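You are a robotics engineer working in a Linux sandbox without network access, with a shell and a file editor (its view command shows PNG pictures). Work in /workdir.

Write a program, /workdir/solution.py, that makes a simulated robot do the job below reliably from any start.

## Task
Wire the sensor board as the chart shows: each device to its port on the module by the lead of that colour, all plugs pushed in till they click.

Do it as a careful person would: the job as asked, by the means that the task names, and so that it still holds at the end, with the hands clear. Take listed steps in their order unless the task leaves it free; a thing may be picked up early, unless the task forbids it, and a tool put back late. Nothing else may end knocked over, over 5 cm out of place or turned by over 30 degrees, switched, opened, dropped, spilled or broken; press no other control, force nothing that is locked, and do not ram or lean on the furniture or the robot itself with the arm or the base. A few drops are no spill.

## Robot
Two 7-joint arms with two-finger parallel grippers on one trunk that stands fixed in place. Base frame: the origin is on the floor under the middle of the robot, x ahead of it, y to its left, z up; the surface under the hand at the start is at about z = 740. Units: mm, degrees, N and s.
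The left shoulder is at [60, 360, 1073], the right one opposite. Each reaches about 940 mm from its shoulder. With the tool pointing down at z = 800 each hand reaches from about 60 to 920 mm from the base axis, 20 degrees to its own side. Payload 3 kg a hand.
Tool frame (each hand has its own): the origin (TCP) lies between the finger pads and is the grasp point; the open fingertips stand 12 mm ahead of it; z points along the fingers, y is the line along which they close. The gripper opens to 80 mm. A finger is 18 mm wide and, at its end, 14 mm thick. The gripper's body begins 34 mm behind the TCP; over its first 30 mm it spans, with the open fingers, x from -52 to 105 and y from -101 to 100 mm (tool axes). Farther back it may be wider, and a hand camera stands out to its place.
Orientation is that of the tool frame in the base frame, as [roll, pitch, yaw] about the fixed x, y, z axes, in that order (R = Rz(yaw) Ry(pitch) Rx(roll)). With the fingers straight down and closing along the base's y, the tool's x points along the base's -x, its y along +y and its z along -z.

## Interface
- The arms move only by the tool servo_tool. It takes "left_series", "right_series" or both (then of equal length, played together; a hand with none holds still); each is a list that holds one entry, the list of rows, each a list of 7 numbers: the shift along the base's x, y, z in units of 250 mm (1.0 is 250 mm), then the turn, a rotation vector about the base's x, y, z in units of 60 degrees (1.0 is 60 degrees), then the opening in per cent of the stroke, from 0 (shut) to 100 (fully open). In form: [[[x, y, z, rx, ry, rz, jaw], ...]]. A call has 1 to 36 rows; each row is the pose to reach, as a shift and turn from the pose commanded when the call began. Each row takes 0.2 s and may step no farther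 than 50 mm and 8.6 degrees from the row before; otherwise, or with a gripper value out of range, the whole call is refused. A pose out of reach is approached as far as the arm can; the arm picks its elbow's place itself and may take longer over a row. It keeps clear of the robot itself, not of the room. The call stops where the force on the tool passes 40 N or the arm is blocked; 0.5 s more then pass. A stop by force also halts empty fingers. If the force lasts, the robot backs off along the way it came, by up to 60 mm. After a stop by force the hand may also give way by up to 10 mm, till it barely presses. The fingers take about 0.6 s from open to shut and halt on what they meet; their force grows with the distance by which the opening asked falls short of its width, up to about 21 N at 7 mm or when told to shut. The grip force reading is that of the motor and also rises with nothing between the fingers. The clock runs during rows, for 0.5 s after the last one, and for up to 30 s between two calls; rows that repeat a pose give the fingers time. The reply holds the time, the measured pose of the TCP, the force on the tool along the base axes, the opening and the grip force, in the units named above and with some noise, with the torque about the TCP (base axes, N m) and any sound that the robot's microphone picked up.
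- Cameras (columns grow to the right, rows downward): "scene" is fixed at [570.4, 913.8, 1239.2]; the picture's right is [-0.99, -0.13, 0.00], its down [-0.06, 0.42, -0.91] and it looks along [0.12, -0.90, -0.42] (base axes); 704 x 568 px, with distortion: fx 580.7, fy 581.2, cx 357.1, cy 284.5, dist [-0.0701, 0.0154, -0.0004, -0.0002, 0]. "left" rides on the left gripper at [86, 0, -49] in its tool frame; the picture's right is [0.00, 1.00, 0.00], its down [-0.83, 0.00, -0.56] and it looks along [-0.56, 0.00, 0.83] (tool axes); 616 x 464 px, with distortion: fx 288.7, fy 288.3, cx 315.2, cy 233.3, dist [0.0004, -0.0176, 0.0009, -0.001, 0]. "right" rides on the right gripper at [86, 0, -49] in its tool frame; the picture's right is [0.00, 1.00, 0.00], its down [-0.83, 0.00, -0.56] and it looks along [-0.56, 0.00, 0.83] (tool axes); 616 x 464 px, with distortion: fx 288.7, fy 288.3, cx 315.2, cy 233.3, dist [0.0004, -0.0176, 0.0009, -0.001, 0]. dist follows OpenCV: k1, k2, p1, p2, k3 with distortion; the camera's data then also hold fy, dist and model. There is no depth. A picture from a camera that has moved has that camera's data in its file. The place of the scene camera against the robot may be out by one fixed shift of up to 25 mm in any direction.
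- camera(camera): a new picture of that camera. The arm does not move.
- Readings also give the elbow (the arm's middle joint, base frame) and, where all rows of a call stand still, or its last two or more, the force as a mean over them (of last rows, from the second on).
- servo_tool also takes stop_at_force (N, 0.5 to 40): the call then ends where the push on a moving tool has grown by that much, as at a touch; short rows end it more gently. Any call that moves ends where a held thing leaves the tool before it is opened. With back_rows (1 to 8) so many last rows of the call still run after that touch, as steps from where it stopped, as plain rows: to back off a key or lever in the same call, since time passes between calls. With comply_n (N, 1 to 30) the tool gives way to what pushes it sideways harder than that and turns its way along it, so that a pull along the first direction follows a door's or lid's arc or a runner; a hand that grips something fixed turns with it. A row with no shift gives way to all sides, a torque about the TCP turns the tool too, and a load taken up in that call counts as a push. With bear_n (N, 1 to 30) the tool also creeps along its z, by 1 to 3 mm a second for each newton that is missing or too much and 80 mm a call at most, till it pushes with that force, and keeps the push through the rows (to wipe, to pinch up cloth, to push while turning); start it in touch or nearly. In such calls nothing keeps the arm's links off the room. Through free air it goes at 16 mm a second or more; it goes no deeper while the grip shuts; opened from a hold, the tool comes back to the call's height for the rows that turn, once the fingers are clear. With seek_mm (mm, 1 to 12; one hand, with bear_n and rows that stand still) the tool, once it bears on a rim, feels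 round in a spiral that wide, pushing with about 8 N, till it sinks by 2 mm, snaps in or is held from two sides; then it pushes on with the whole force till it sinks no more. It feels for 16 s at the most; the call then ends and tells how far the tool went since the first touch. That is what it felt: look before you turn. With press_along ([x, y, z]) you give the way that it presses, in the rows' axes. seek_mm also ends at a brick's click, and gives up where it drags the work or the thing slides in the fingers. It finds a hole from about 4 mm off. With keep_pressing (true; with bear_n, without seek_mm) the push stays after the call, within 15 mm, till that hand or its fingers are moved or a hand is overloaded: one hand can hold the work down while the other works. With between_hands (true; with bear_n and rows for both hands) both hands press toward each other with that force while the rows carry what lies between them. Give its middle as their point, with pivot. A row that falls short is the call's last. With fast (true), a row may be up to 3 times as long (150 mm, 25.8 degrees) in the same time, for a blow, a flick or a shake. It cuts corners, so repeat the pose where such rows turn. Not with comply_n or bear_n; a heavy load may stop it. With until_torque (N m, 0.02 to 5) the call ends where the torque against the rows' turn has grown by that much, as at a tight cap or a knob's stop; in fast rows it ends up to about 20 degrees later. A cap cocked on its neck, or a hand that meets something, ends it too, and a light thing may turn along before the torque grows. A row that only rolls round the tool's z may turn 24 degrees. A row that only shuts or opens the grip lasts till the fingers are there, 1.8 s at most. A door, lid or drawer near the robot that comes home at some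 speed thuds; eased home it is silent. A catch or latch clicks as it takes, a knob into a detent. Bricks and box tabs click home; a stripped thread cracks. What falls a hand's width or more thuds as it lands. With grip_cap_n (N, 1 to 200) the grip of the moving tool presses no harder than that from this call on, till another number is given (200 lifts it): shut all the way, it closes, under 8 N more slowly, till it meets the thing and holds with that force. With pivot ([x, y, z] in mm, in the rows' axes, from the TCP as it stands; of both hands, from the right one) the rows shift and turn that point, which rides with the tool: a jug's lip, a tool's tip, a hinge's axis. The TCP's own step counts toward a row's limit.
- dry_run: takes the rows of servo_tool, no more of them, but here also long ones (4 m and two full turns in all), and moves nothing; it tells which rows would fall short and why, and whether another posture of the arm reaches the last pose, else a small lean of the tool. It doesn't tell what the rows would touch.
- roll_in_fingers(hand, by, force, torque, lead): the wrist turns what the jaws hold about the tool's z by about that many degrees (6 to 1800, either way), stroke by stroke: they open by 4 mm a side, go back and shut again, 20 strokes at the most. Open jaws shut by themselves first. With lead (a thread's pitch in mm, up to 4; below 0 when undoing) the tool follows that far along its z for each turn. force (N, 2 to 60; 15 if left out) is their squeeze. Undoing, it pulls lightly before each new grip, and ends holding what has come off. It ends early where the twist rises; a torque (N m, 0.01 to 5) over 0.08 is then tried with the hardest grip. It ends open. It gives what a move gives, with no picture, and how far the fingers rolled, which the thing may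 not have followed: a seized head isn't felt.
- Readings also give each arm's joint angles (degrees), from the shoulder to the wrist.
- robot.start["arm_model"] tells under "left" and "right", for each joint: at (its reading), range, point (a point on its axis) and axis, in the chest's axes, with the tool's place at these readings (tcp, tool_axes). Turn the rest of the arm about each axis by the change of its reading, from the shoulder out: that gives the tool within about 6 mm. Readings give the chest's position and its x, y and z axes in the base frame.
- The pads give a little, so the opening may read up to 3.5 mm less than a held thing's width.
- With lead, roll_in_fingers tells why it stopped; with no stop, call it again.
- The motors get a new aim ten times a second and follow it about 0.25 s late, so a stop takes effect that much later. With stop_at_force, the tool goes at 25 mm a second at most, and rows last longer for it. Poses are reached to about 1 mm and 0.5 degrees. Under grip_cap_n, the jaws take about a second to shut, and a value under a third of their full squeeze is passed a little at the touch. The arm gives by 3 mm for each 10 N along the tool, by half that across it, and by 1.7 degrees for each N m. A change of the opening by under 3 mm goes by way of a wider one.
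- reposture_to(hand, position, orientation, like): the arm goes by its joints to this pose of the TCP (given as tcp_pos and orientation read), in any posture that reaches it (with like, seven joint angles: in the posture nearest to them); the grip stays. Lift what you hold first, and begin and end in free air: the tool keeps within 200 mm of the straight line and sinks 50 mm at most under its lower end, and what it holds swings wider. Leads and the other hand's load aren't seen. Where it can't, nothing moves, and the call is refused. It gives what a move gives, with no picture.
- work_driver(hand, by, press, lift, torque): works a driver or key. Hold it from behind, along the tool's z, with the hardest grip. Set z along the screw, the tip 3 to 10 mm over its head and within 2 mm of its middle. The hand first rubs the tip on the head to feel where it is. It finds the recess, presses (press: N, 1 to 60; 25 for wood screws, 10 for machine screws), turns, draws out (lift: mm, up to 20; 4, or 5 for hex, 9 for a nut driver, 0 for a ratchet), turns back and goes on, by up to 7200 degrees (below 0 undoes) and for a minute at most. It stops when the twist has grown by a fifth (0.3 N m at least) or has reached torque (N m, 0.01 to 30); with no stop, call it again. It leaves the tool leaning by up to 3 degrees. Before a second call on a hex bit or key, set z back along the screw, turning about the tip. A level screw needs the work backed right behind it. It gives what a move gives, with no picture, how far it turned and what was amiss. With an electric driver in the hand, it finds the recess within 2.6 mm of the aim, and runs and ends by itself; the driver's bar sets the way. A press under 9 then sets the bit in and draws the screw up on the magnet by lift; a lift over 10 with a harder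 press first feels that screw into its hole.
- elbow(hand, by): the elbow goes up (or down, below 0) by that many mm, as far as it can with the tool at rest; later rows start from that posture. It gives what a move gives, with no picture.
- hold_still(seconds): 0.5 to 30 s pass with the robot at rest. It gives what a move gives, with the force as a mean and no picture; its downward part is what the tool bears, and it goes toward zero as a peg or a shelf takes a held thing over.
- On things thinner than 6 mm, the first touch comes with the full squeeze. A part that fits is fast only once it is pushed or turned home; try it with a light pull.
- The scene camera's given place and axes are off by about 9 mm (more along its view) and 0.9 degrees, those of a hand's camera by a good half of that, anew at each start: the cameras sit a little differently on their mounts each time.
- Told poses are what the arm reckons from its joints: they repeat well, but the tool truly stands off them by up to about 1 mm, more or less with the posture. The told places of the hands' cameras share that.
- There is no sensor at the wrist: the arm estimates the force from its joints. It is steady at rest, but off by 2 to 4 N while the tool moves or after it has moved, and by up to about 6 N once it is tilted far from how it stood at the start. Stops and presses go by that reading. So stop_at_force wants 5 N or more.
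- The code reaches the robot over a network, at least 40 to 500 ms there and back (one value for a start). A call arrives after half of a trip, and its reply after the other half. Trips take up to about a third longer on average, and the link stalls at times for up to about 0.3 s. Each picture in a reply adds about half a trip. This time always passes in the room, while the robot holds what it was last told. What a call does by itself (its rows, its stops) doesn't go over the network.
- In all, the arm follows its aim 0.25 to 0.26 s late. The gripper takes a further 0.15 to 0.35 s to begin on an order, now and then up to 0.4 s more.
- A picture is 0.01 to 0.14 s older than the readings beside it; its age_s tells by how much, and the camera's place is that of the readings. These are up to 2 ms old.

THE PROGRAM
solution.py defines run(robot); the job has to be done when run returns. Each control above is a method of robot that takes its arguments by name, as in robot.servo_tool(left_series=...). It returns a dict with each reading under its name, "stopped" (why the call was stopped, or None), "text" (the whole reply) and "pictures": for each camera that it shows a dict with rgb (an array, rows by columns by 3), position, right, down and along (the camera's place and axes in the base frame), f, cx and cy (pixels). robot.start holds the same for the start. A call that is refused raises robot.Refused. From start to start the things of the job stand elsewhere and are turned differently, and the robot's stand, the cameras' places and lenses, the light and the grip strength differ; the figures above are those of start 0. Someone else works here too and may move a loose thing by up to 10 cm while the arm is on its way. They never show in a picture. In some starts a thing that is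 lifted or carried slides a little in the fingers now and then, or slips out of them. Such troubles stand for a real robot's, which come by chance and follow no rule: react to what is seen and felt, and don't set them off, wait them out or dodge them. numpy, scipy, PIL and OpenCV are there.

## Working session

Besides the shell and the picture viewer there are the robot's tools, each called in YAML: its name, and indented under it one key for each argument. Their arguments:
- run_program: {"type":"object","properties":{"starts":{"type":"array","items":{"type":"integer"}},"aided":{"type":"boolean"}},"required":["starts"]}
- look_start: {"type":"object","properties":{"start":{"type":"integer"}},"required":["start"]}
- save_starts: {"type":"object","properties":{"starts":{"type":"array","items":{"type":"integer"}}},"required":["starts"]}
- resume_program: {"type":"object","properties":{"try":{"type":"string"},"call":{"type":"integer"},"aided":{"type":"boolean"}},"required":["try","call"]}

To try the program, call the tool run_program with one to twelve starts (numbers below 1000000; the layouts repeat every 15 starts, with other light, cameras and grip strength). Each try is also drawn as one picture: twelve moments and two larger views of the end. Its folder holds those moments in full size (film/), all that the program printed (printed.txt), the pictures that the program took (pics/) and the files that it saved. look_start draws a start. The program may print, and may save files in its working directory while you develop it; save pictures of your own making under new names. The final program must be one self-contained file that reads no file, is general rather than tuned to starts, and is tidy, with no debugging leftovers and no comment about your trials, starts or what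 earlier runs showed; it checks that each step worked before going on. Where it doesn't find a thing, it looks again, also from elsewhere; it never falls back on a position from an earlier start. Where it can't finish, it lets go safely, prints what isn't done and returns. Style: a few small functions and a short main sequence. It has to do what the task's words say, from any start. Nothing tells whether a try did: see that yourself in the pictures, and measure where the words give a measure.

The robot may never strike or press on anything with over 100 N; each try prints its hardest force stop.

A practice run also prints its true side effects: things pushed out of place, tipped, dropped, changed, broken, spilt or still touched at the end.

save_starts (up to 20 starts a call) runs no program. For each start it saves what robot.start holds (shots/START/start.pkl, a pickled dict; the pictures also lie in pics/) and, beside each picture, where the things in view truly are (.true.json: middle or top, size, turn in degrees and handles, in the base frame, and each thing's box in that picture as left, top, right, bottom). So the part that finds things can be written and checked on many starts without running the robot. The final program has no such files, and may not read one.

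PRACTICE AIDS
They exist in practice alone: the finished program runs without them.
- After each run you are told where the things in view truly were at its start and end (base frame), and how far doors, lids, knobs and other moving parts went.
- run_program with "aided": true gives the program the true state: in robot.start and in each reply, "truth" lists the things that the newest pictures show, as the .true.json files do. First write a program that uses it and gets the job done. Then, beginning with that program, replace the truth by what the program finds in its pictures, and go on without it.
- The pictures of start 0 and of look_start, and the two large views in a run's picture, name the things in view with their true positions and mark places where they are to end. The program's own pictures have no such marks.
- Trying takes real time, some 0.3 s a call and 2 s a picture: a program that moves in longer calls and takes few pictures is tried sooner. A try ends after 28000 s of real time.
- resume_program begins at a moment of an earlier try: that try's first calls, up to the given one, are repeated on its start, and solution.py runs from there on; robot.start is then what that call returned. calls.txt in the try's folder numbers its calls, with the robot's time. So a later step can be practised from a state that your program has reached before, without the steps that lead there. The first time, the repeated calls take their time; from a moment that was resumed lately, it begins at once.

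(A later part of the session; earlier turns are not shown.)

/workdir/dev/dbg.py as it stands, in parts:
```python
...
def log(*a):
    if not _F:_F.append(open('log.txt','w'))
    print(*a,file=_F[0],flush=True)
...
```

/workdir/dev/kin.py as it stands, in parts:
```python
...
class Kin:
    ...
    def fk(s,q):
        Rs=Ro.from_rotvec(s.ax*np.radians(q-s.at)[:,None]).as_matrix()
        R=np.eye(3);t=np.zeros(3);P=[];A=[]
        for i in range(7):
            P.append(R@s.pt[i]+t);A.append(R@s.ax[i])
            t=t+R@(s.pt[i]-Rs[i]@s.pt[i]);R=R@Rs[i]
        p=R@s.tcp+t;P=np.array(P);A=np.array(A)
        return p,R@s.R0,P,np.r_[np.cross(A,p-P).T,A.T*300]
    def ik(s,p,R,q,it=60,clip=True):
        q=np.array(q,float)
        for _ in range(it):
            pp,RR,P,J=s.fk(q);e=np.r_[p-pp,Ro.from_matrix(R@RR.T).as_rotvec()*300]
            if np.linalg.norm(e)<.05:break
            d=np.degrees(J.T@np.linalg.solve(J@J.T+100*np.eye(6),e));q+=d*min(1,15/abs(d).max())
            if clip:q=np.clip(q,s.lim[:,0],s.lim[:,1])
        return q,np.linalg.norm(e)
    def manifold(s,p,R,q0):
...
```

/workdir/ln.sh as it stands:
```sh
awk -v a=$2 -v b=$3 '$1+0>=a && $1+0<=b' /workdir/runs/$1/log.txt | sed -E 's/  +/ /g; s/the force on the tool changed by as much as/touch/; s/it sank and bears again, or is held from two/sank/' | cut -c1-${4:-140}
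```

View /workdir/v/a.png

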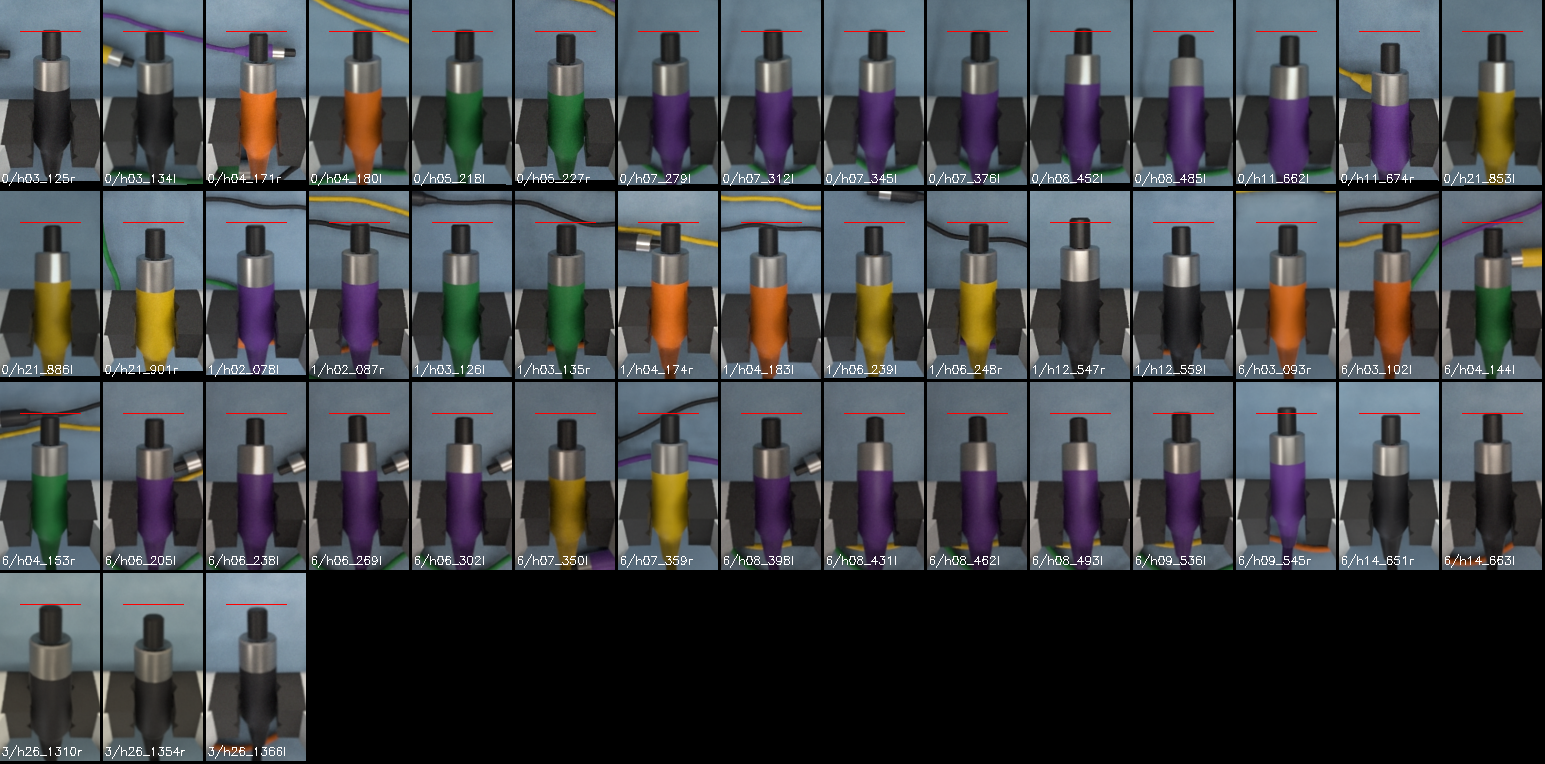

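```bash
cd /workdir; python3 - <<'EOF'
import re,glob,collections
import numpy as np
# joint angles at the end of every seek, by hand and socket
T=collections.defaultdict(list)
for R in sorted(glob.glob('runs/018*')):
    L=open(R+'/log.txt').read().split('\n')
    for i,l in enumerate(L):
        m=re.match(r'\s+\d+ ([lr]) \[(.*?)\] h.*q \[(.*?)\]',l)
        if not m:continue
        p=np.array(m[2].split(),float);q=np.array(m[3].split(),int)
        if abs(p[0]+44)<2 and abs(p[2]-57.6)<1.6:
            T[m[1],round(p[1]/42)].append((q,'snap' in L[i+1],p[1]))
for k in sorted(T):
    seen=set()
    for q,ok,y in T[k]:
        key=(q[1]>0,ok)
        if key in seen:continue
        seen.add(key);print(k[0],int(y),q,ok,sum((a[1]>0,b)==key for a,b,_ in T[k]))
EOF
sh ln.sh 018_start0 262 278 | grep -E "^ [0-9]+ (l|both)" | cut -c1-100; sh ln.sh 018_start6 186 204 | grep -E "^ [0-9]+ (l|both)" | cut -c1-100
```

```text
l -61 [  2  67  45  79 -92  45 -95] True 1
l -59 [  2  67  45  79 -91  45 -95] False 2
l -59 [-110  -69  136   82   43   21 -161] True 1
l 65 [-139  -48  160  103  -23    3 -127] True 1
l 66 [-10  56  39  96 -93  33 -92] False 2
l 65 [ -9  56  38  96 -94  33 -92] True 1
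l 230 [-155  -43  164  116   -8   -9 -155] False 3
l 230 [ -31   52   42  106 -103   26  -96] False 1
l 231 [-156  -43  165  116  -15   -9 -149] False 10
l 231 [ -27   50   37  106 -100   23  -95] False 1
l 231 [ -33   54   44  106 -104   28  -96] True 3
l 302 [ -43   55   47  108 -106   26 -103] True 3
l 304 [-149  -54  138   98  -92  -26  -67] True 1
l 374 [ -48   54   44  108 -104   20 -109] False 1
l 375 [-159  -53  141  100  -86  -28  -81] False 1
l 374 [ -39   49   33  107 -100   13 -105] True 2
l 376 [-159  -53  141  100  -86  -28  -82] True 1
r -219 [ -40   61   54  107 -109   36  -99] True 1
r -219 [ -34   56   47  106 -105   30  -97] False 4
r -145 [ -27   59   49  102 -104   36  -94] True 4
r -19 [ -7  60  42  90 -93  39 -93] True 4
r 106 [ 14  67  36  70 -80  43 -97] True 4
r 149 [  16   76   46   58  -87   51 -101] True 4
 266 l [-187.7 -78.3 275.2] h120 E0.9 F [0 1 0] g50.0 q [-90 -30 123 107 47 45 -50] 
 268 l [-92.6 -78.5 274.9] h60 E1.1 F [ 0 -1 0] g50.0 q [-126 -48 141 64 49 82 -106] 
 270 l [-139.8 -58.6 189.7] h90 E0.8 F [ 1 2 -3] g50.0 q [-119 -38 141 105 100 65 -125] 
 272 l [-139.7 -112. 157.8] h90 E0.6 F [ 1 1 -2] g50.0 q [-116 -47 140 97 106 64 -122] 
 273 l [-140. -152.7 157.4] h90 E0.6 F [ 1 2 -3] g50.0 q [-114 -50 141 92 108 62 -119] 
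 274 l [-140.3 -153.1 157.5] h90 E0.6 F [ 1 1 -2] g13.9 q [-114 -50 141 92 108 62 -119] 
 275 both [-159.9 -207.7 415. ] h-90 E0.4 g13.9 F[ 4 -2 0] [-160.1 48.8 150.5] h90 E0.9 g13.9 F[0 2 
 276 both [-160.7 -186.3 210.3] h-10 E0.8 g13.9 F[ 4 -2 0] [-159.7 145.9 209.4] h10 E1.0 g13.9 F[ 0 
 277 both [-179.2 229.9 170.2] h0 E0.9 g13.9 F[ 1 -1 1] [-179.4 -49.9 170. ] h-10 E0.6 g13.9 F[ 4 -3
 278 l [-100.4 231. 119.5] h-0 E0.8 F [ 0 -1 0] g13.9 q [-147 -29 164 131 18 -9 -179] 
 186 l [-183. 369.3 15.1] h115 E0.2 F [1 1 1] g13.5 q [-130 -49 137 118 9 44 -60] 
 187 l [-183.6 369.6 189.7] h115 E0.7 F [ 2 1 -2] g13.5 q [-116 -30 119 120 -2 60 -60] 
 188 l [-139.3 269.6 577.8] h90 E1.2 F [ 0 -1 -1] g13.5 q [-110 -22 113 70 -12 103 -88] 
 189 l [-140.1 270.3 436.8] h90 E0.4 F [ 0 -1 1] g13.5 q [-101 -15 113 97 -18 84 -75] 
 190 l [-140.5 269.7 472.8] h90 E0.6 F [ 2 0 -1] g13.5 q [-101 -15 112 92 -17 89 -78] 
 191 l [-139.6 270.8 577. ] h90 E0.9 F [ 2 0 -1] g13.5 q [-109 -22 113 71 -12 103 -88] 
 201 both [-160.1 247.7 414.5] h90 E0.5 g13.5 F[2 0 1] [-159.6 -8.2 150.6] h-90 E0.7 g13.5 F[0 1 2] 
 202 both [-160.1 226.4 209.8] h10 E0.3 g13.5 F[-2 -2 1] [-160.3 -106.2 209.3] h-10 E0.9 g13.5 F[0 2
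 203 both [-181. 231. 170.3] h0 E1.0 g13.5 F[ 0 -3 2] [-179.7 -49.2 170.6] h-10 E0.7 g13.5 F[-1 0 1]
 204 l [-99.3 231.3 119.8] h-0 E0.9 F [-2 -2 0] g13.5 q [-150 -29 157 128 -36 -8 -131] 
```

```bash
cd /workdir; cat > dev/t24.py <<'EOF'
import sys;sys.path.insert(0,'dev')
from kin import *
def axes(h,t):return Ro.from_euler('yz',[-t,h],degrees=True).as_matrix()@np.diag([1.,-1,-1])
O=np.array([765,0,740.])
def follow(K,q,poses):
    marg=99;el=0;err=0
    for a,b in zip(poses,poses[1:]):
        a,b=np.array(a,float),np.array(b,float);n=int(2+max(np.linalg.norm((b-a)[:3])/25,abs(b-a)[3:].max()/6))
        for s in np.linspace(0,1,n)[1:]:
            p=a+s*(b-a);q,e=K.ik(O+p[:3],axes(*p[3:]),q,8);err=max(err,e);marg=min(marg,(q-K.lim[:,0]).min(),(K.lim[:,1]-q).min());el=max(el,K.fk(q)[2][3][1])
    return q,marg,el,err
def ins(y):return [[-180,y,170,0,32],[-100,y,119,0,32],[-25,y,57,0,32]]
K=Kin('left');s=1
def jobs(home,park):
    lev_h=[[-160,248,415,90,32],[-160,226,210,10,32]];lev_c=[[-160,48,150,90,-30],[-160,146,210,10,32]]
    out=[]
    for y in(375,231,66):
        for p,h in(([-200,340],90),([-110,200],60),([-180,420],120)):
            out.append([home,[*p,165,h,32],[*p,15,h,32],[*p,190,h,32],[-140,270,577,90,32]]+lev_h+ins(y))
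        out.append([home,park,[-170,-80,220,150,-20],[-110,-80,220,70,-20],[-140,-153,157,90,-58]]+lev_c+ins(y))
    for y in(350,200,70):out.append([home,[-80,y,165,0,32],[-20,y,15,0,45],[-170,y,15,0,32],[-170,y,165,0,32],home])
    out.append([home,park,home])
    return out
if __name__=='__main__':
  for home,park in (([-215,260,235,0,32],[-215,380,235,0,32]),([-215,260,235,0,32],[-200,440,235,90,32]),([-190,260,265,0,32],[-190,440,235,90,32])):
    M=K.manifold(O+home[:3],axes(0,32),[-98,22,105,148,-80,21,-106])
    for want in(6,10,14,18,22):
        q=min((q for q in M if q[1]>0 and q[2]>0),key=lambda q:abs(q[1]-want))
        R=[follow(K,q,j) for j in jobs(home,park)]
        print(home[0],park[3],q,'flips',sum(r[0][1]<0 for r in R),'margin',np.array([r[1] for r in R]).astype(int),'elbow %d'%max(r[2] for r in R),'q6',np.array([r[0][5] for r in R[:12:4]]))
EOF
python3 dev/t24.py
```

```text
-215 0 [-135.    6.  139.  149.  -61.    7. -118.] flips 14 margin [ 0  0  0  0  0  0  0  0  0  0  0  0  0  3  4 20] elbow 414 q6 [-26.  -5.   6.]
-215 0 [-114.    9.  118.  148.  -68.   10. -113.] flips 15 margin [ 0  0  0  0  0  0  0  0  1  1  0  0  0  6 11 23] elbow 454 q6 [-26.  -6.   5.]
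-215 0 [-104.   13.  109.  147.  -73.   14. -110.] flips 15 margin [ 0  0  0  0  0  0  0  0  2  2  1  0  0  7 13 25] elbow 488 q6 [-26.  -6.   4.]
-215 0 [-100.   16.  105.  147.  -76.   17. -108.] flips 15 margin [ 0  0  0  0  0  0  0  0  2  3  2  1 20 20 20 25] elbow 548 q6 [-26.  -6.   4.]
-215 0 [ -97.   20.  102.  147.  -80.   20. -107.] flips 9 margin [ 0 29  0 20  0 29  0 20  3 29  2 20 20 20 20 25] elbow 561 q6 [-26.  -6.   4.]
-215 90 [-135.    6.  139.  149.  -61.    7. -118.] flips 14 margin [ 0  0  0  0  0  0  0  0  0  0  0  0  0  3  4 20] elbow 408 q6 [-26.  -5.   6.]
-215 90 [-114.    9.  118.  148.  -68.   10. -113.] flips 15 margin [ 0  0  0  0  0  0  0  0  1  1  0  0  0  6 11 25] elbow 406 q6 [-26.  -6.   5.]
-215 90 [-104.   13.  109.  147.  -73.   14. -110.] flips 15 margin [ 0  0  0  0  0  0  0  0  2  2  1  0  0  7 13 26] elbow 428 q6 [-26.  -6.   4.]
-215 90 [-100.   16.  105.  147.  -76.   17. -108.] flips 15 margin [ 0  0  0  0  0  0  0  0  2  3  2  0 20 20 20 27] elbow 548 q6 [-26.  -6.   4.]
-215 90 [ -97.   20.  102.  147.  -80.   20. -107.] flips 12 margin [ 0 29  0  0  0 29  0  0  3 29  2  0 20 20 20 27] elbow 561 q6 [-26.  -6.   4.]
-190 90 [-152.    6.  159.  147.  -40.    9. -136.] flips 12 margin [0 0 0 0 0 0 0 0 0 0 0 0 0 0 0 0] elbow 402 q6 [-26.  -4.   6.]
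-190 90 [-116.   10.  122.  145.  -55.   13. -125.] flips 14 margin [ 0  0  0  0  0  0  0  0  0  1  0  0  0  2 14 28] elbow 401 q6 [-26.  -5.   5.]
-190 90 [-106.   13.  112.  144.  -61.   16. -121.] flips 14 margin [ 0  0  0  0  0  0  0  0  1  2  1  0  0  0 12 29] elbow 422 q6 [-26.  -6.   5.]
-190 90 [ -98.   19.  105.  143.  -69.   21. -116.] flips 12 margin [ 0 25  0  0  0 25  0  0  2 25  2  0 22 24 24 30] elbow 541 q6 [-26.  -6.   4.]
-190 90 [ -95.   23.  103.  143.  -72.   25. -114.] flips 12 margin [ 0 32  0  0  0 32  0  0  3 32  2  0 23 24 24 31] elbow 556 q6 [-26.  -6.   4.]
```

```bash
cd /workdir; ls; ls dev; cat mk.sh; wc -l dev/p*.py; cat dev/p1_see.py
```

```text
__pycache__
dev
dev_old
dev_old2
lg.py
lg.sh
ln.sh
mk.sh
mont.py
pics
runs
shots
solution.py
st.py
start0
v
base.py
cal.pkl
dbg.py
e1.py
e2.py
e3.py
e4.py
e5.py
e6.py
e7.py
geo.py
kin.py
mounts.pkl
off.py
p1_see.py
p2_map.py
p3_hand.py
p4_plan.py
p5_act.py
t1.py
t10.py
t11.py
t12.py
t13.py
t14.py
t15.py
t16.py
t17.py
t18.py
t19.py
t2.py
t20.py
t21.py
t22.py
t23.py
t24.py
t3.py
t4.py
t5.py
t6.py
t7.py
t8.py
t9.py
v1.py
vis.py
x1.py
x2.py
x3.py
x4.py
x5.py
cd /workdir; cat dev/p1_see.py dev/p2_map.py dev/p3_hand.py dev/p4_plan.py dev/p5_act.py dev/vis.py dev/dbg.py $@ > solution.py; python3 -m py_compile solution.py
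  184 dev/p1_see.py
  188 dev/p2_map.py
  183 dev/p3_hand.py
  151 dev/p4_plan.py
  228 dev/p5_act.py
  934 total
"""Wire the sensor board as its chart shows.

Lengths are in mm and angles in degrees.  Once the board is found, all places are in its
frame: x = 0 on the socket faces (the robot stands at -x), y along the row, z = 0 on the bench.
"""
from collections import Counter, namedtuple
from itertools import product

import cv2
import numpy as np
from scipy import ndimage, sparse
from scipy.optimize import least_squares
from scipy.sparse.csgraph import dijkstra
from scipy.spatial import cKDTree
from scipy.spatial.transform import Rotation

COLOURS = ("yellow", "orange", "green", "purple", "black")
BENCH_TINT = np.array([0.87, 1.03, 1.15])   # the blue of the bench, as a ratio to white
SOCKET_HEIGHT = 49.2
PLUG_RADIUS = 7.5
UP = np.array([0.0, 0.0, 1.0])

Plug = namedtuple("Plug", "middle heading")


class Stuck(Exception):
    """The job cannot go on."""


def toward(heading):
    angle = np.radians(heading)
    return np.stack([np.cos(angle), np.sin(angle), 0 * angle], -1)


def wrap(angle):
    return (angle + 180) % 360 - 180


def grid(xs, ys, zs):
    return np.stack(np.meshgrid(xs, ys, zs, indexing="ij"), -1).squeeze().astype(float)


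# ---------------------------------------------------------------- cameras, sockets and chart

class View:
    """A picture and the camera that took it."""

    def __init__(self, picture, origin, frame, mount):
        u, _, vt = np.linalg.svd(np.array([picture[k] for k in ("right", "down", "along")], float).T)
        self.told = (np.array(picture["position"]) - origin) @ frame, frame.T @ u @ vt
        self.focal = np.array([picture["f"], picture["fy"]])
        self.centre = np.array([picture["cx"], picture["cy"]])
        self.distortion = picture["dist"]
        self.rgb = np.asarray(picture["rgb"], np.float32)
        self.remount(mount)

    def remount(self, mount):
        """Correct the told camera pose by a shift and a turn in the camera's own axes."""
        position, axes = self.told
        self.position = position + axes @ mount[:3]
        self.axes = axes @ Rotation.from_rotvec(mount[3:], degrees=True).as_matrix()
        return self

    def project(self, points):
        local = (points - self.position) @ self.axes
        x, y = np.moveaxis(np.clip(local[..., :2] / np.maximum(local[..., 2:], 1.0), -1.5, 1.5), -1, 0)
        k1, k2, p1, p2, k3 = self.distortion
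        rr = x * x + y * y
        radial = 1 + rr * (k1 + rr * (k2 + rr * k3))
        return np.stack([x * radial + 2 * p1 * x * y + p2 * (rr + 2 * x * x),
                         y * radial + 2 * p2 * x * y + p1 * (rr + 2 * y * y)], -1) * self.focal + self.centre

    def sample(self, points):
        """The colours seen at a 2-D array of points; NaN outside the picture."""
        pixels = self.project(points).astype(np.float32)
        return cv2.remap(self.rgb, pixels, None, cv2.INTER_LINEAR, borderValue=(np.nan,) * 3)

    def carry_to(self, points, axis, value):
        """Move points along their lines of sight until one coordinate has the given value."""
        rays = points - self.position
        return self.position + rays * (value - self.position[axis]) / rays[..., axis, None]


def ring_centre(view, guess):
    """The point where the brightness gradients around a socket meet."""
    steps = np.arange(-13, 13.1, 0.25)
    offsets = grid([0], steps, steps)
    weight = np.clip(12 - np.linalg.norm(offsets, axis=-1), 0, 1)
    centre = guess.copy()
    for _ in range(5):
        grey = cv2.GaussianBlur(view.sample(centre + offsets).mean(-1), (0, 0), 2.5)
        if np.isnan(grey).any():
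            return None
        along_y, along_z = np.gradient(grey)
        across = np.stack([along_z * weight, -along_y * weight], -1).reshape(-1, 2)
        centre[1:] += np.linalg.lstsq(across, (across * offsets[..., 1:].reshape(-1, 2)).sum(1), rcond=None)[0]
    return centre


def find_rings(view, face, height):
    """Points on the upright plane x = face where the view shows a dark hole in an even ring."""
    points = grid([face], np.arange(-500, 600), height + np.arange(-50, 50))
    grey = cv2.GaussianBlur(view.sample(points).mean(-1), (0, 0), 1.2)
    ring = np.array([np.roll(grey, np.round(7 * toward(a)[:2]).astype(int), (0, 1)) for a in np.arange(0, 360, 22.5)])
    score = np.nan_to_num((ring.mean(0) - grey) / (ring.std(0) + 0.05 * ring.mean(0) + 1))
    peaks = points[(score > 5) & (score == ndimage.maximum_filter(score, 15))]
    return [centre for centre in (ring_centre(view, peak) for peak in peaks) if centre is not None]


def fit_row(shots, hands):
    """Fit the hands' camera mounts and a level row of sockets to the (hand, view) shots.

    Updates the mounts and returns the sockets that were seen more than once, left to right.
    """
    split = 6 * len(hands)
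    fit = start = np.r_[np.concatenate([hand.mount for hand in hands]), 0, 0, SOCKET_HEIGHT]
    leeway = np.r_[np.tile([20, 20, 40, 2, 2, 2], len(hands)), 200, 200, 200]
    sightings = []

    def mount(fit, hand):
        return fit[:split].reshape(-1, 6)[hands.index(hand)]

    def row(fit):
        (face, skew, height), ys = fit[split:split + 3], fit[split + 3:]
        return np.c_[face + skew * ys / 100, ys, np.full(len(ys), height)]

    def misfit(fit):
        prior = (fit[:split + 3] - start) / leeway
        return np.concatenate([prior] + [(view.remount(mount(fit, hand)).project(row(fit)[which]) - pixels).ravel()
                                         for hand, view, which, pixels in sightings])

    for hand, view in shots:
        face, _, height = fit[split:split + 3]
        rings = find_rings(view.remount(mount(fit, hand)), face, height)
        which, pixels = [], []
        for ring in rings:
            x, y, _ = view.carry_to(ring, 2, height)
            if abs(x - face) < 40:
                if not (abs(fit[split + 3:] - y) < 19).any():
                    fit = np.r_[fit, y]
                which.append(abs(fit[split + 3:] - y).argmin())
                pixels.append(view.project(ring))
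        if which:
            sightings.append((hand, view, which, np.array(pixels)))
            fit = least_squares(misfit, fit, loss="soft_l1", f_scale=0.5).x
    for hand in hands:
        hand.mount = mount(fit, hand)
    seen = Counter(k for _, _, which, _ in sightings for k in which)
    sockets = row(fit)[[k for k in seen if seen[k] > 1]]
    return sockets[np.argsort(-sockets[:, 1])]


def tints(ratio):
    """Warmth (red over blue), greenness and brightness of colours given as a ratio to a backdrop."""
    red, green, blue = np.moveaxis(np.log(ratio + 0.02), -1, 0)
    return red - blue, green - (red + blue) / 2, ratio.mean(-1)


def colour_masks(ratio):
    """Where each lead colour, and bare metal, shows in colours given as a ratio to the bench."""
    warm, green, bright = tints(ratio)
    neutral = (warm > 0.14) & (warm < 0.55) & (abs(green + 0.03) < 0.14)
    return {"yellow": (warm > 0.7) & (green > 0.16 * warm), "orange": (warm > 0.7) & (green <= 0.16 * warm),
            "green": (green > 0.25) & (green > 0.8 * warm), "purple": (green < -0.25) & (warm < 0.5),
            "black": neutral & (bright < 0.75), "metal": neutral & (bright >= 0.75)}


def read_chart(view, sockets):
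    """The lead colour for each socket, from picture rows that cross one line below every socket."""
    rgb = cv2.GaussianBlur(view.rgb, (1, 3), 0)
    ratio = rgb / np.maximum(cv2.morphologyEx(rgb, cv2.MORPH_CLOSE, np.ones((1, 15))), 1)
    masks = colour_masks(ratio / BENCH_TINT)
    order = slice(None, None, -1 if view.axes[1, 0] > 0 else 1)
    votes = Counter()
    for row, shade in enumerate(ratio.min(-1)):
        runs, count = ndimage.label(shade < 0.6)
        if count != len(sockets):
            continue
        columns = np.ravel(ndimage.minimum_position(shade, runs, range(1, count + 1)))[order]
        colours = tuple(next((c for c in COLOURS if masks[c][row, column]), None) for column in columns)
        paired = None not in colours and set(Counter(colours).values()) == {2}
        if paired and abs(np.corrcoef(columns, sockets[:, 1])[0, 1]) > 0.997:
            votes[colours] += 1
    return next((colours for colours, count in votes.most_common(1) if count >= 3), None)
```

```bash
cd /workdir; cat dev/p2_map.py
```

```text
# ---------------------------------------------------------------- the board and the leads on the bench

def box_distance(boxes, points):
    """Distance of each point from the nearest box."""
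    return np.min([np.linalg.norm(points - np.clip(points, low, high), axis=-1) for low, high in boxes], 0)


def box_hides(boxes, eye, points):
    """Which points the boxes screen from the eye."""
    rays = points - eye + 1e-9
    hidden = np.zeros(points.shape[:-1], bool)
    for low, high in boxes:
        a, b = (low - eye) / rays, (high - eye) / rays
        hidden |= np.maximum(np.minimum(a, b).max(-1), 0) < np.minimum(np.maximum(a, b).min(-1), 1)
    return hidden


class Board:
    """The sockets, which of them are filled, the room that the board takes up and the bench's edges."""

    def __init__(self, sockets, colours):
        self.sockets, self.colours, self.tried = sockets, colours, []
        self.filled = {}        # socket: how far its plug stands out of its seat
        ys = sockets[:, 1]
        ports = [y for y in ys if np.sort(abs(ys - y))[1] < 50]
        self.solids = [((43, ys[-1] - 65, 0), (100, ys[0] + 35, 173)),              # plate
                       ((0, ports[-1] - 32, 22), (45, ports[0] + 30, 95))]          # module
        self.solids += [((0, y - 19, 31), (45, y + 19, 141)) for y in ys if y not in ports]
        self.solids += [((-15, (a + b) / 2 - 8, 41), (0, (a + b) / 2 + 8, 57))      # capped ports
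                        for a, b in zip(ports, ports[1:]) if a - b > 63]
        self.low, self.high = np.array([-300, ys[-1] - 180]), np.array([45, ys[0] + 230])

    def boxes(self):
        return self.solids + [((-46, y - 8, 41), (0, y + 8, 58)) for y in self.sockets[list(self.filled), 1]]

    def pair(self, colour):
        """The left and the right socket of a colour."""
        return [k for k, wanted in enumerate(self.colours) if wanted == colour]

    def find_edges(self, views):
        """Narrow the working area to the bench's front and left edge."""
        plan = Plan(views, self.solids, self.low, self.high, 0.0)
        self.low[0] = plan.points[np.argmax(plan.masks["bare"].mean(1) > 0.5), 0, 0] + 2
        self.high[1] = plan.points[0, -1 - np.argmax(plan.masks["bare"].mean(0)[::-1] > 0.5), 1] - 2

    def inspect(self, views):
        """Check that the plugs are still in their sockets, by where each one's coloured body ends."""
        plan = Plan(views, self.solids, (-52, self.low[1]), (2, self.high[1]), SOCKET_HEIGHT + 7)
        for k in list(self.filled):
            strip = grid(np.arange(-50, 0), self.sockets[k, 1] + np.arange(-4, 5), [0])
            body = plan.masks[self.colours[k]][plan.cells(strip)].mean(1)
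            fit = np.convolve(body, np.r_[-np.ones(6), np.ones(18)], "valid") / 18
            self.filled[k] = 21.5 - fit.argmax()
            self.fits = getattr(self, 'fits', {}); self.fits[k] = round(fit.max(), 2)  # DEBUG
            if fit.max() < 0.35:
                del self.filled[k]

    def faulty(self):
        """A socket whose plug stands out, or whose lead is not plugged in at its other end."""
        return next((k for k, out in self.filled.items()
                     if out > 5 or not all(j in self.filled for j in self.pair(self.colours[k]))), None)


def bench_colour(view):
    pixels = view.rgb[::4, ::4].reshape(-1, 3)
    warm, green, _ = tints(pixels / 255)
    bluish = pixels[(warm > -0.5) & (warm < -0.08) & (abs(green) < 0.15)]
    return np.median(bluish, 0) if len(bluish) > 500 else 130 * BENCH_TINT


def sort_colours(ratio):
    """Masks of the lead colours, of metal and of bare bench in a picture given as a ratio to the bench."""
    warm, green, bright = tints(ratio)
    masks = colour_masks(ratio)
    coloured = ndimage.binary_dilation(np.any([masks[c] for c in COLOURS if c != "black"], 0), iterations=2)
    smooth = ndimage.gaussian_filter(np.nan_to_num(bright), 0.8)
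    masks["black"] |= (smooth < 0.72 * ndimage.grey_closing(smooth, 9)) & (warm > 0) & ~coloured
    masks = {name: ndimage.binary_opening(mask, np.ones((2, 2))) for name, mask in masks.items()}
    return masks | {"bare": (abs(warm) < 0.14) & (abs(green) < 0.14) & ~masks["black"]}


def hanging_score(view, masks, colour, middles):
    """How well a plug that hangs nose down fits the view at each middle."""
    parts = ((colour, 1.0, 7.5, (-14, -10, -6, -2, 1, 4), (-6, -3, 3, 6)), (colour, 0.3, 2.5, (-42, -34, -26, -22), (-1, 1)),
             (colour, -0.5, 0, (-14, -6, 2, 10), (-9.5, 9.5)), (colour, -0.3, 0, (-32, -28, -24), (-7, 7)),
             (colour, -0.4, 7.5, (8, 10, 13), (-4, 0, 4)), ("bare", -0.4, 7.5, (10, 13, 16), (-5, 0, 5)),
             ("black", 0.3, 4, (25, 27), (-2, 2)), ("black", -0.3, 0, (35, 37), (-2, 2)))
    facing = (view.position - middles.mean(0)) * [1, 1, 0]
    facing /= np.linalg.norm(facing)
    score = 0
    for name, weight, radius, downs, sides in parts:
        down, side = (a.reshape(-1, 1, 1) for a in np.meshgrid(downs, sides))
        skin = side * np.cross(UP, facing) - down * UP + np.sqrt(np.maximum(radius ** 2 - side ** 2, 0)) * facing
        pixels = np.moveaxis(view.project(middles + skin)[..., ::-1], -1, 0)
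        score = score + weight * ndimage.map_coordinates(masks[name].astype(float), pixels, order=1).mean(0)
    return score


def hanging_plug(views, colour, middle):
    """The middle of a plug that hangs near a point; None unless all views show it at the same place."""
    masks = [sort_colours(view.rgb / bench_colour(view)) for view in views]
    for across, along in ((np.arange(-21, 22, 3), np.arange(-45, 46, 3)), (np.arange(-4, 4.1, 0.5),) * 2):
        middles = middle + grid(across, along, along).reshape(-1, 3)
        scores = np.array([hanging_score(view, mask, colour, middles) for view, mask in zip(views, masks)])
        best = scores.mean(0) >= scores.mean(0).max() - 0.02
        middle = middles[best].mean(0)
    log('  hanging', colour, middle, np.round(scores[:, best].mean(1) * 100), np.round(scores.max(1) * 100))  # DEBUG
    fits = scores[:, best].mean(1)
    return middle if fits.mean() > 0.6 and (scores.max(1) - fits).max() < 0.2 else None


class Plan:
    """A top view, one cell to the mm and sorted into colours, of what lies at a height over the bench."""

    def __init__(self, views, screens, low, high, height=PLUG_RADIUS):
        self.points = grid(np.arange(low[0], high[0]), np.arange(low[1], high[1]), [0])
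        self.points[..., 2] = height(self.points[..., 0]) if callable(height) else height
        ratio = np.full(self.points.shape, np.nan)
        nearest = np.full(self.points.shape[:2], np.inf)
        for view in views:
            colours = view.sample(self.points) / bench_colour(view)
            fingers = view.project(self.points)[..., 1] > view.centre[1] + 104
            hidden = np.isnan(colours[..., 0]) | fingers | box_hides(screens, view.position, self.points)
            distance = np.linalg.norm(self.points - view.position, axis=-1)
            better = (distance < nearest) & ~hidden
            ratio[better], nearest[better] = colours[better], distance[better]
        self.seen, self.ratio = np.isfinite(nearest), ratio  # DEBUG
        self.masks = sort_colours(ratio)

    def cells(self, points):
        cells = np.round(points[..., :2] - self.points[0, 0, :2]).astype(int)
        return tuple(np.clip(cells[..., k], 0, self.points.shape[k] - 1) for k in (0, 1))

    def plug_score(self, colour, middles, headings):
        """How well a plug (coloured body, metal collar, black nose) fits at each middle and heading."""
        own, metal, black, bare = (self.masks[name] for name in (colour, "metal", "black", "bare"))
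        parts = ((own, 1.0, np.arange(-15, 5, 2), (-5.5, -2, 2, 5.5)), (own, 0.3, (-26, -23, -20), (-2, 2)),
                 (own, -0.5, np.arange(-25, 5, 4), (-10, 10)), (metal, 0.6, (7.5, 10, 12.5, 15), (-3, -1, 1, 3)),
                 (bare, -0.4, (8, 11, 14), (-4, 0, 4)), (black, 0.5, (18.5, 21, 24, 27), (-2, 0, 2)),
                 (black, -0.3, (21, 24, 27), (-7, 7)), (black, -0.2, (31, 33), (-2, 0, 2)))
        along, across = toward(headings), toward(headings + 90)
        score = 0
        for layer, weight, us, vs in parts:
            u, v = (a.reshape(-1, 1, 1, 1) for a in np.meshgrid(us, vs))
            score = score + weight * layer[self.cells(middles[:, None] + u * along + v * across)].mean(0)
        return score

    def plugs(self, colour):
        """The plugs of one colour that lie in view, best fit first."""
        thick = ndimage.distance_transform_edt(self.masks[colour])
        found = []
        while thick.max() >= 4 and len(found) < 10:
            middle, heading = self.points.reshape(-1, 3)[thick.argmax()], 0
            thick[np.linalg.norm(self.points - middle, axis=-1) < 16] = 0
            for reach, step, turns, spread in ((14, 2, np.arange(0, 360, 10), 0), (3, 0.5, np.arange(-8, 9), 0.03)):
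                steps = np.arange(-reach, reach + 0.1, step)
                middles, headings = middle + grid(steps, steps, [0]).reshape(-1, 3), heading + turns
                score = self.plug_score(colour, middles, headings)
                best = np.argwhere(score >= score.max() - spread)[:None if spread else 1]
                middle, heading = middles[best[:, 0]].mean(0), headings[best[:, 1]].mean()
            found.append((score.max(), Plug(middle, wrap(heading))))
        plugs = []
        for score, plug in sorted(found, key=lambda pair: -pair[0]):
            if score > 1.55 and all(np.linalg.norm(plug.middle - other.middle) > 14 for other in plugs):
                plugs.append(plug)
        self.scores = sorted(round(s, 2) for s, _ in found)[::-1]  # DEBUG
        return plugs

    def trace(self, colour, start, finish=None):
        """Points 2 mm apart along a lead, from one point on it to another or to as far as it shows."""
        depth, bare = ndimage.distance_transform_edt(self.masks[colour])[::2, ::2], self.masks["bare"][::2, ::2]
        cost = np.where(depth > 0, 0.3 / np.maximum(depth, 1) ** 2, np.where(bare, 8.0, 2.0)).ravel()
        points, index = self.points[::2, ::2].reshape(-1, 3), np.arange(depth.size).reshape(depth.shape)
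        pairs = ((index[1:], index[:-1]), (index[:, 1:], index[:, :-1]),
                 (index[1:, 1:], index[:-1, :-1]), (index[1:, :-1], index[:-1, 1:]))
        a, b = (np.concatenate([pair[k].ravel() for pair in pairs]) for k in (0, 1))
        weights = (cost[a] + cost[b]) * np.linalg.norm(points[a] - points[b], axis=1) / 4
        away = np.linalg.norm(points - start, axis=1)
        total, before = dijkstra(sparse.csr_matrix((weights, (a, b)), (depth.size,) * 2), False, away.argmin(), True)
        cells = [np.argmax(away - 1.5 * total) if finish is None else np.linalg.norm(points - finish, axis=1).argmin()]
        while before[cells[-1]] >= 0:
            cells.append(before[cells[-1]])
        line = ndimage.gaussian_filter1d(points[cells[::-1]], 3, axis=0, mode="nearest")
        line = np.vstack([start, line, points[cells[0]]])
        run = np.r_[0, np.cumsum(np.linalg.norm(np.diff(line[:, :2], axis=0), axis=1))]
        return np.stack([np.interp(np.arange(0, run[-1] + 2.1, 2), run, line[:, k]) for k in range(3)], -1)
```

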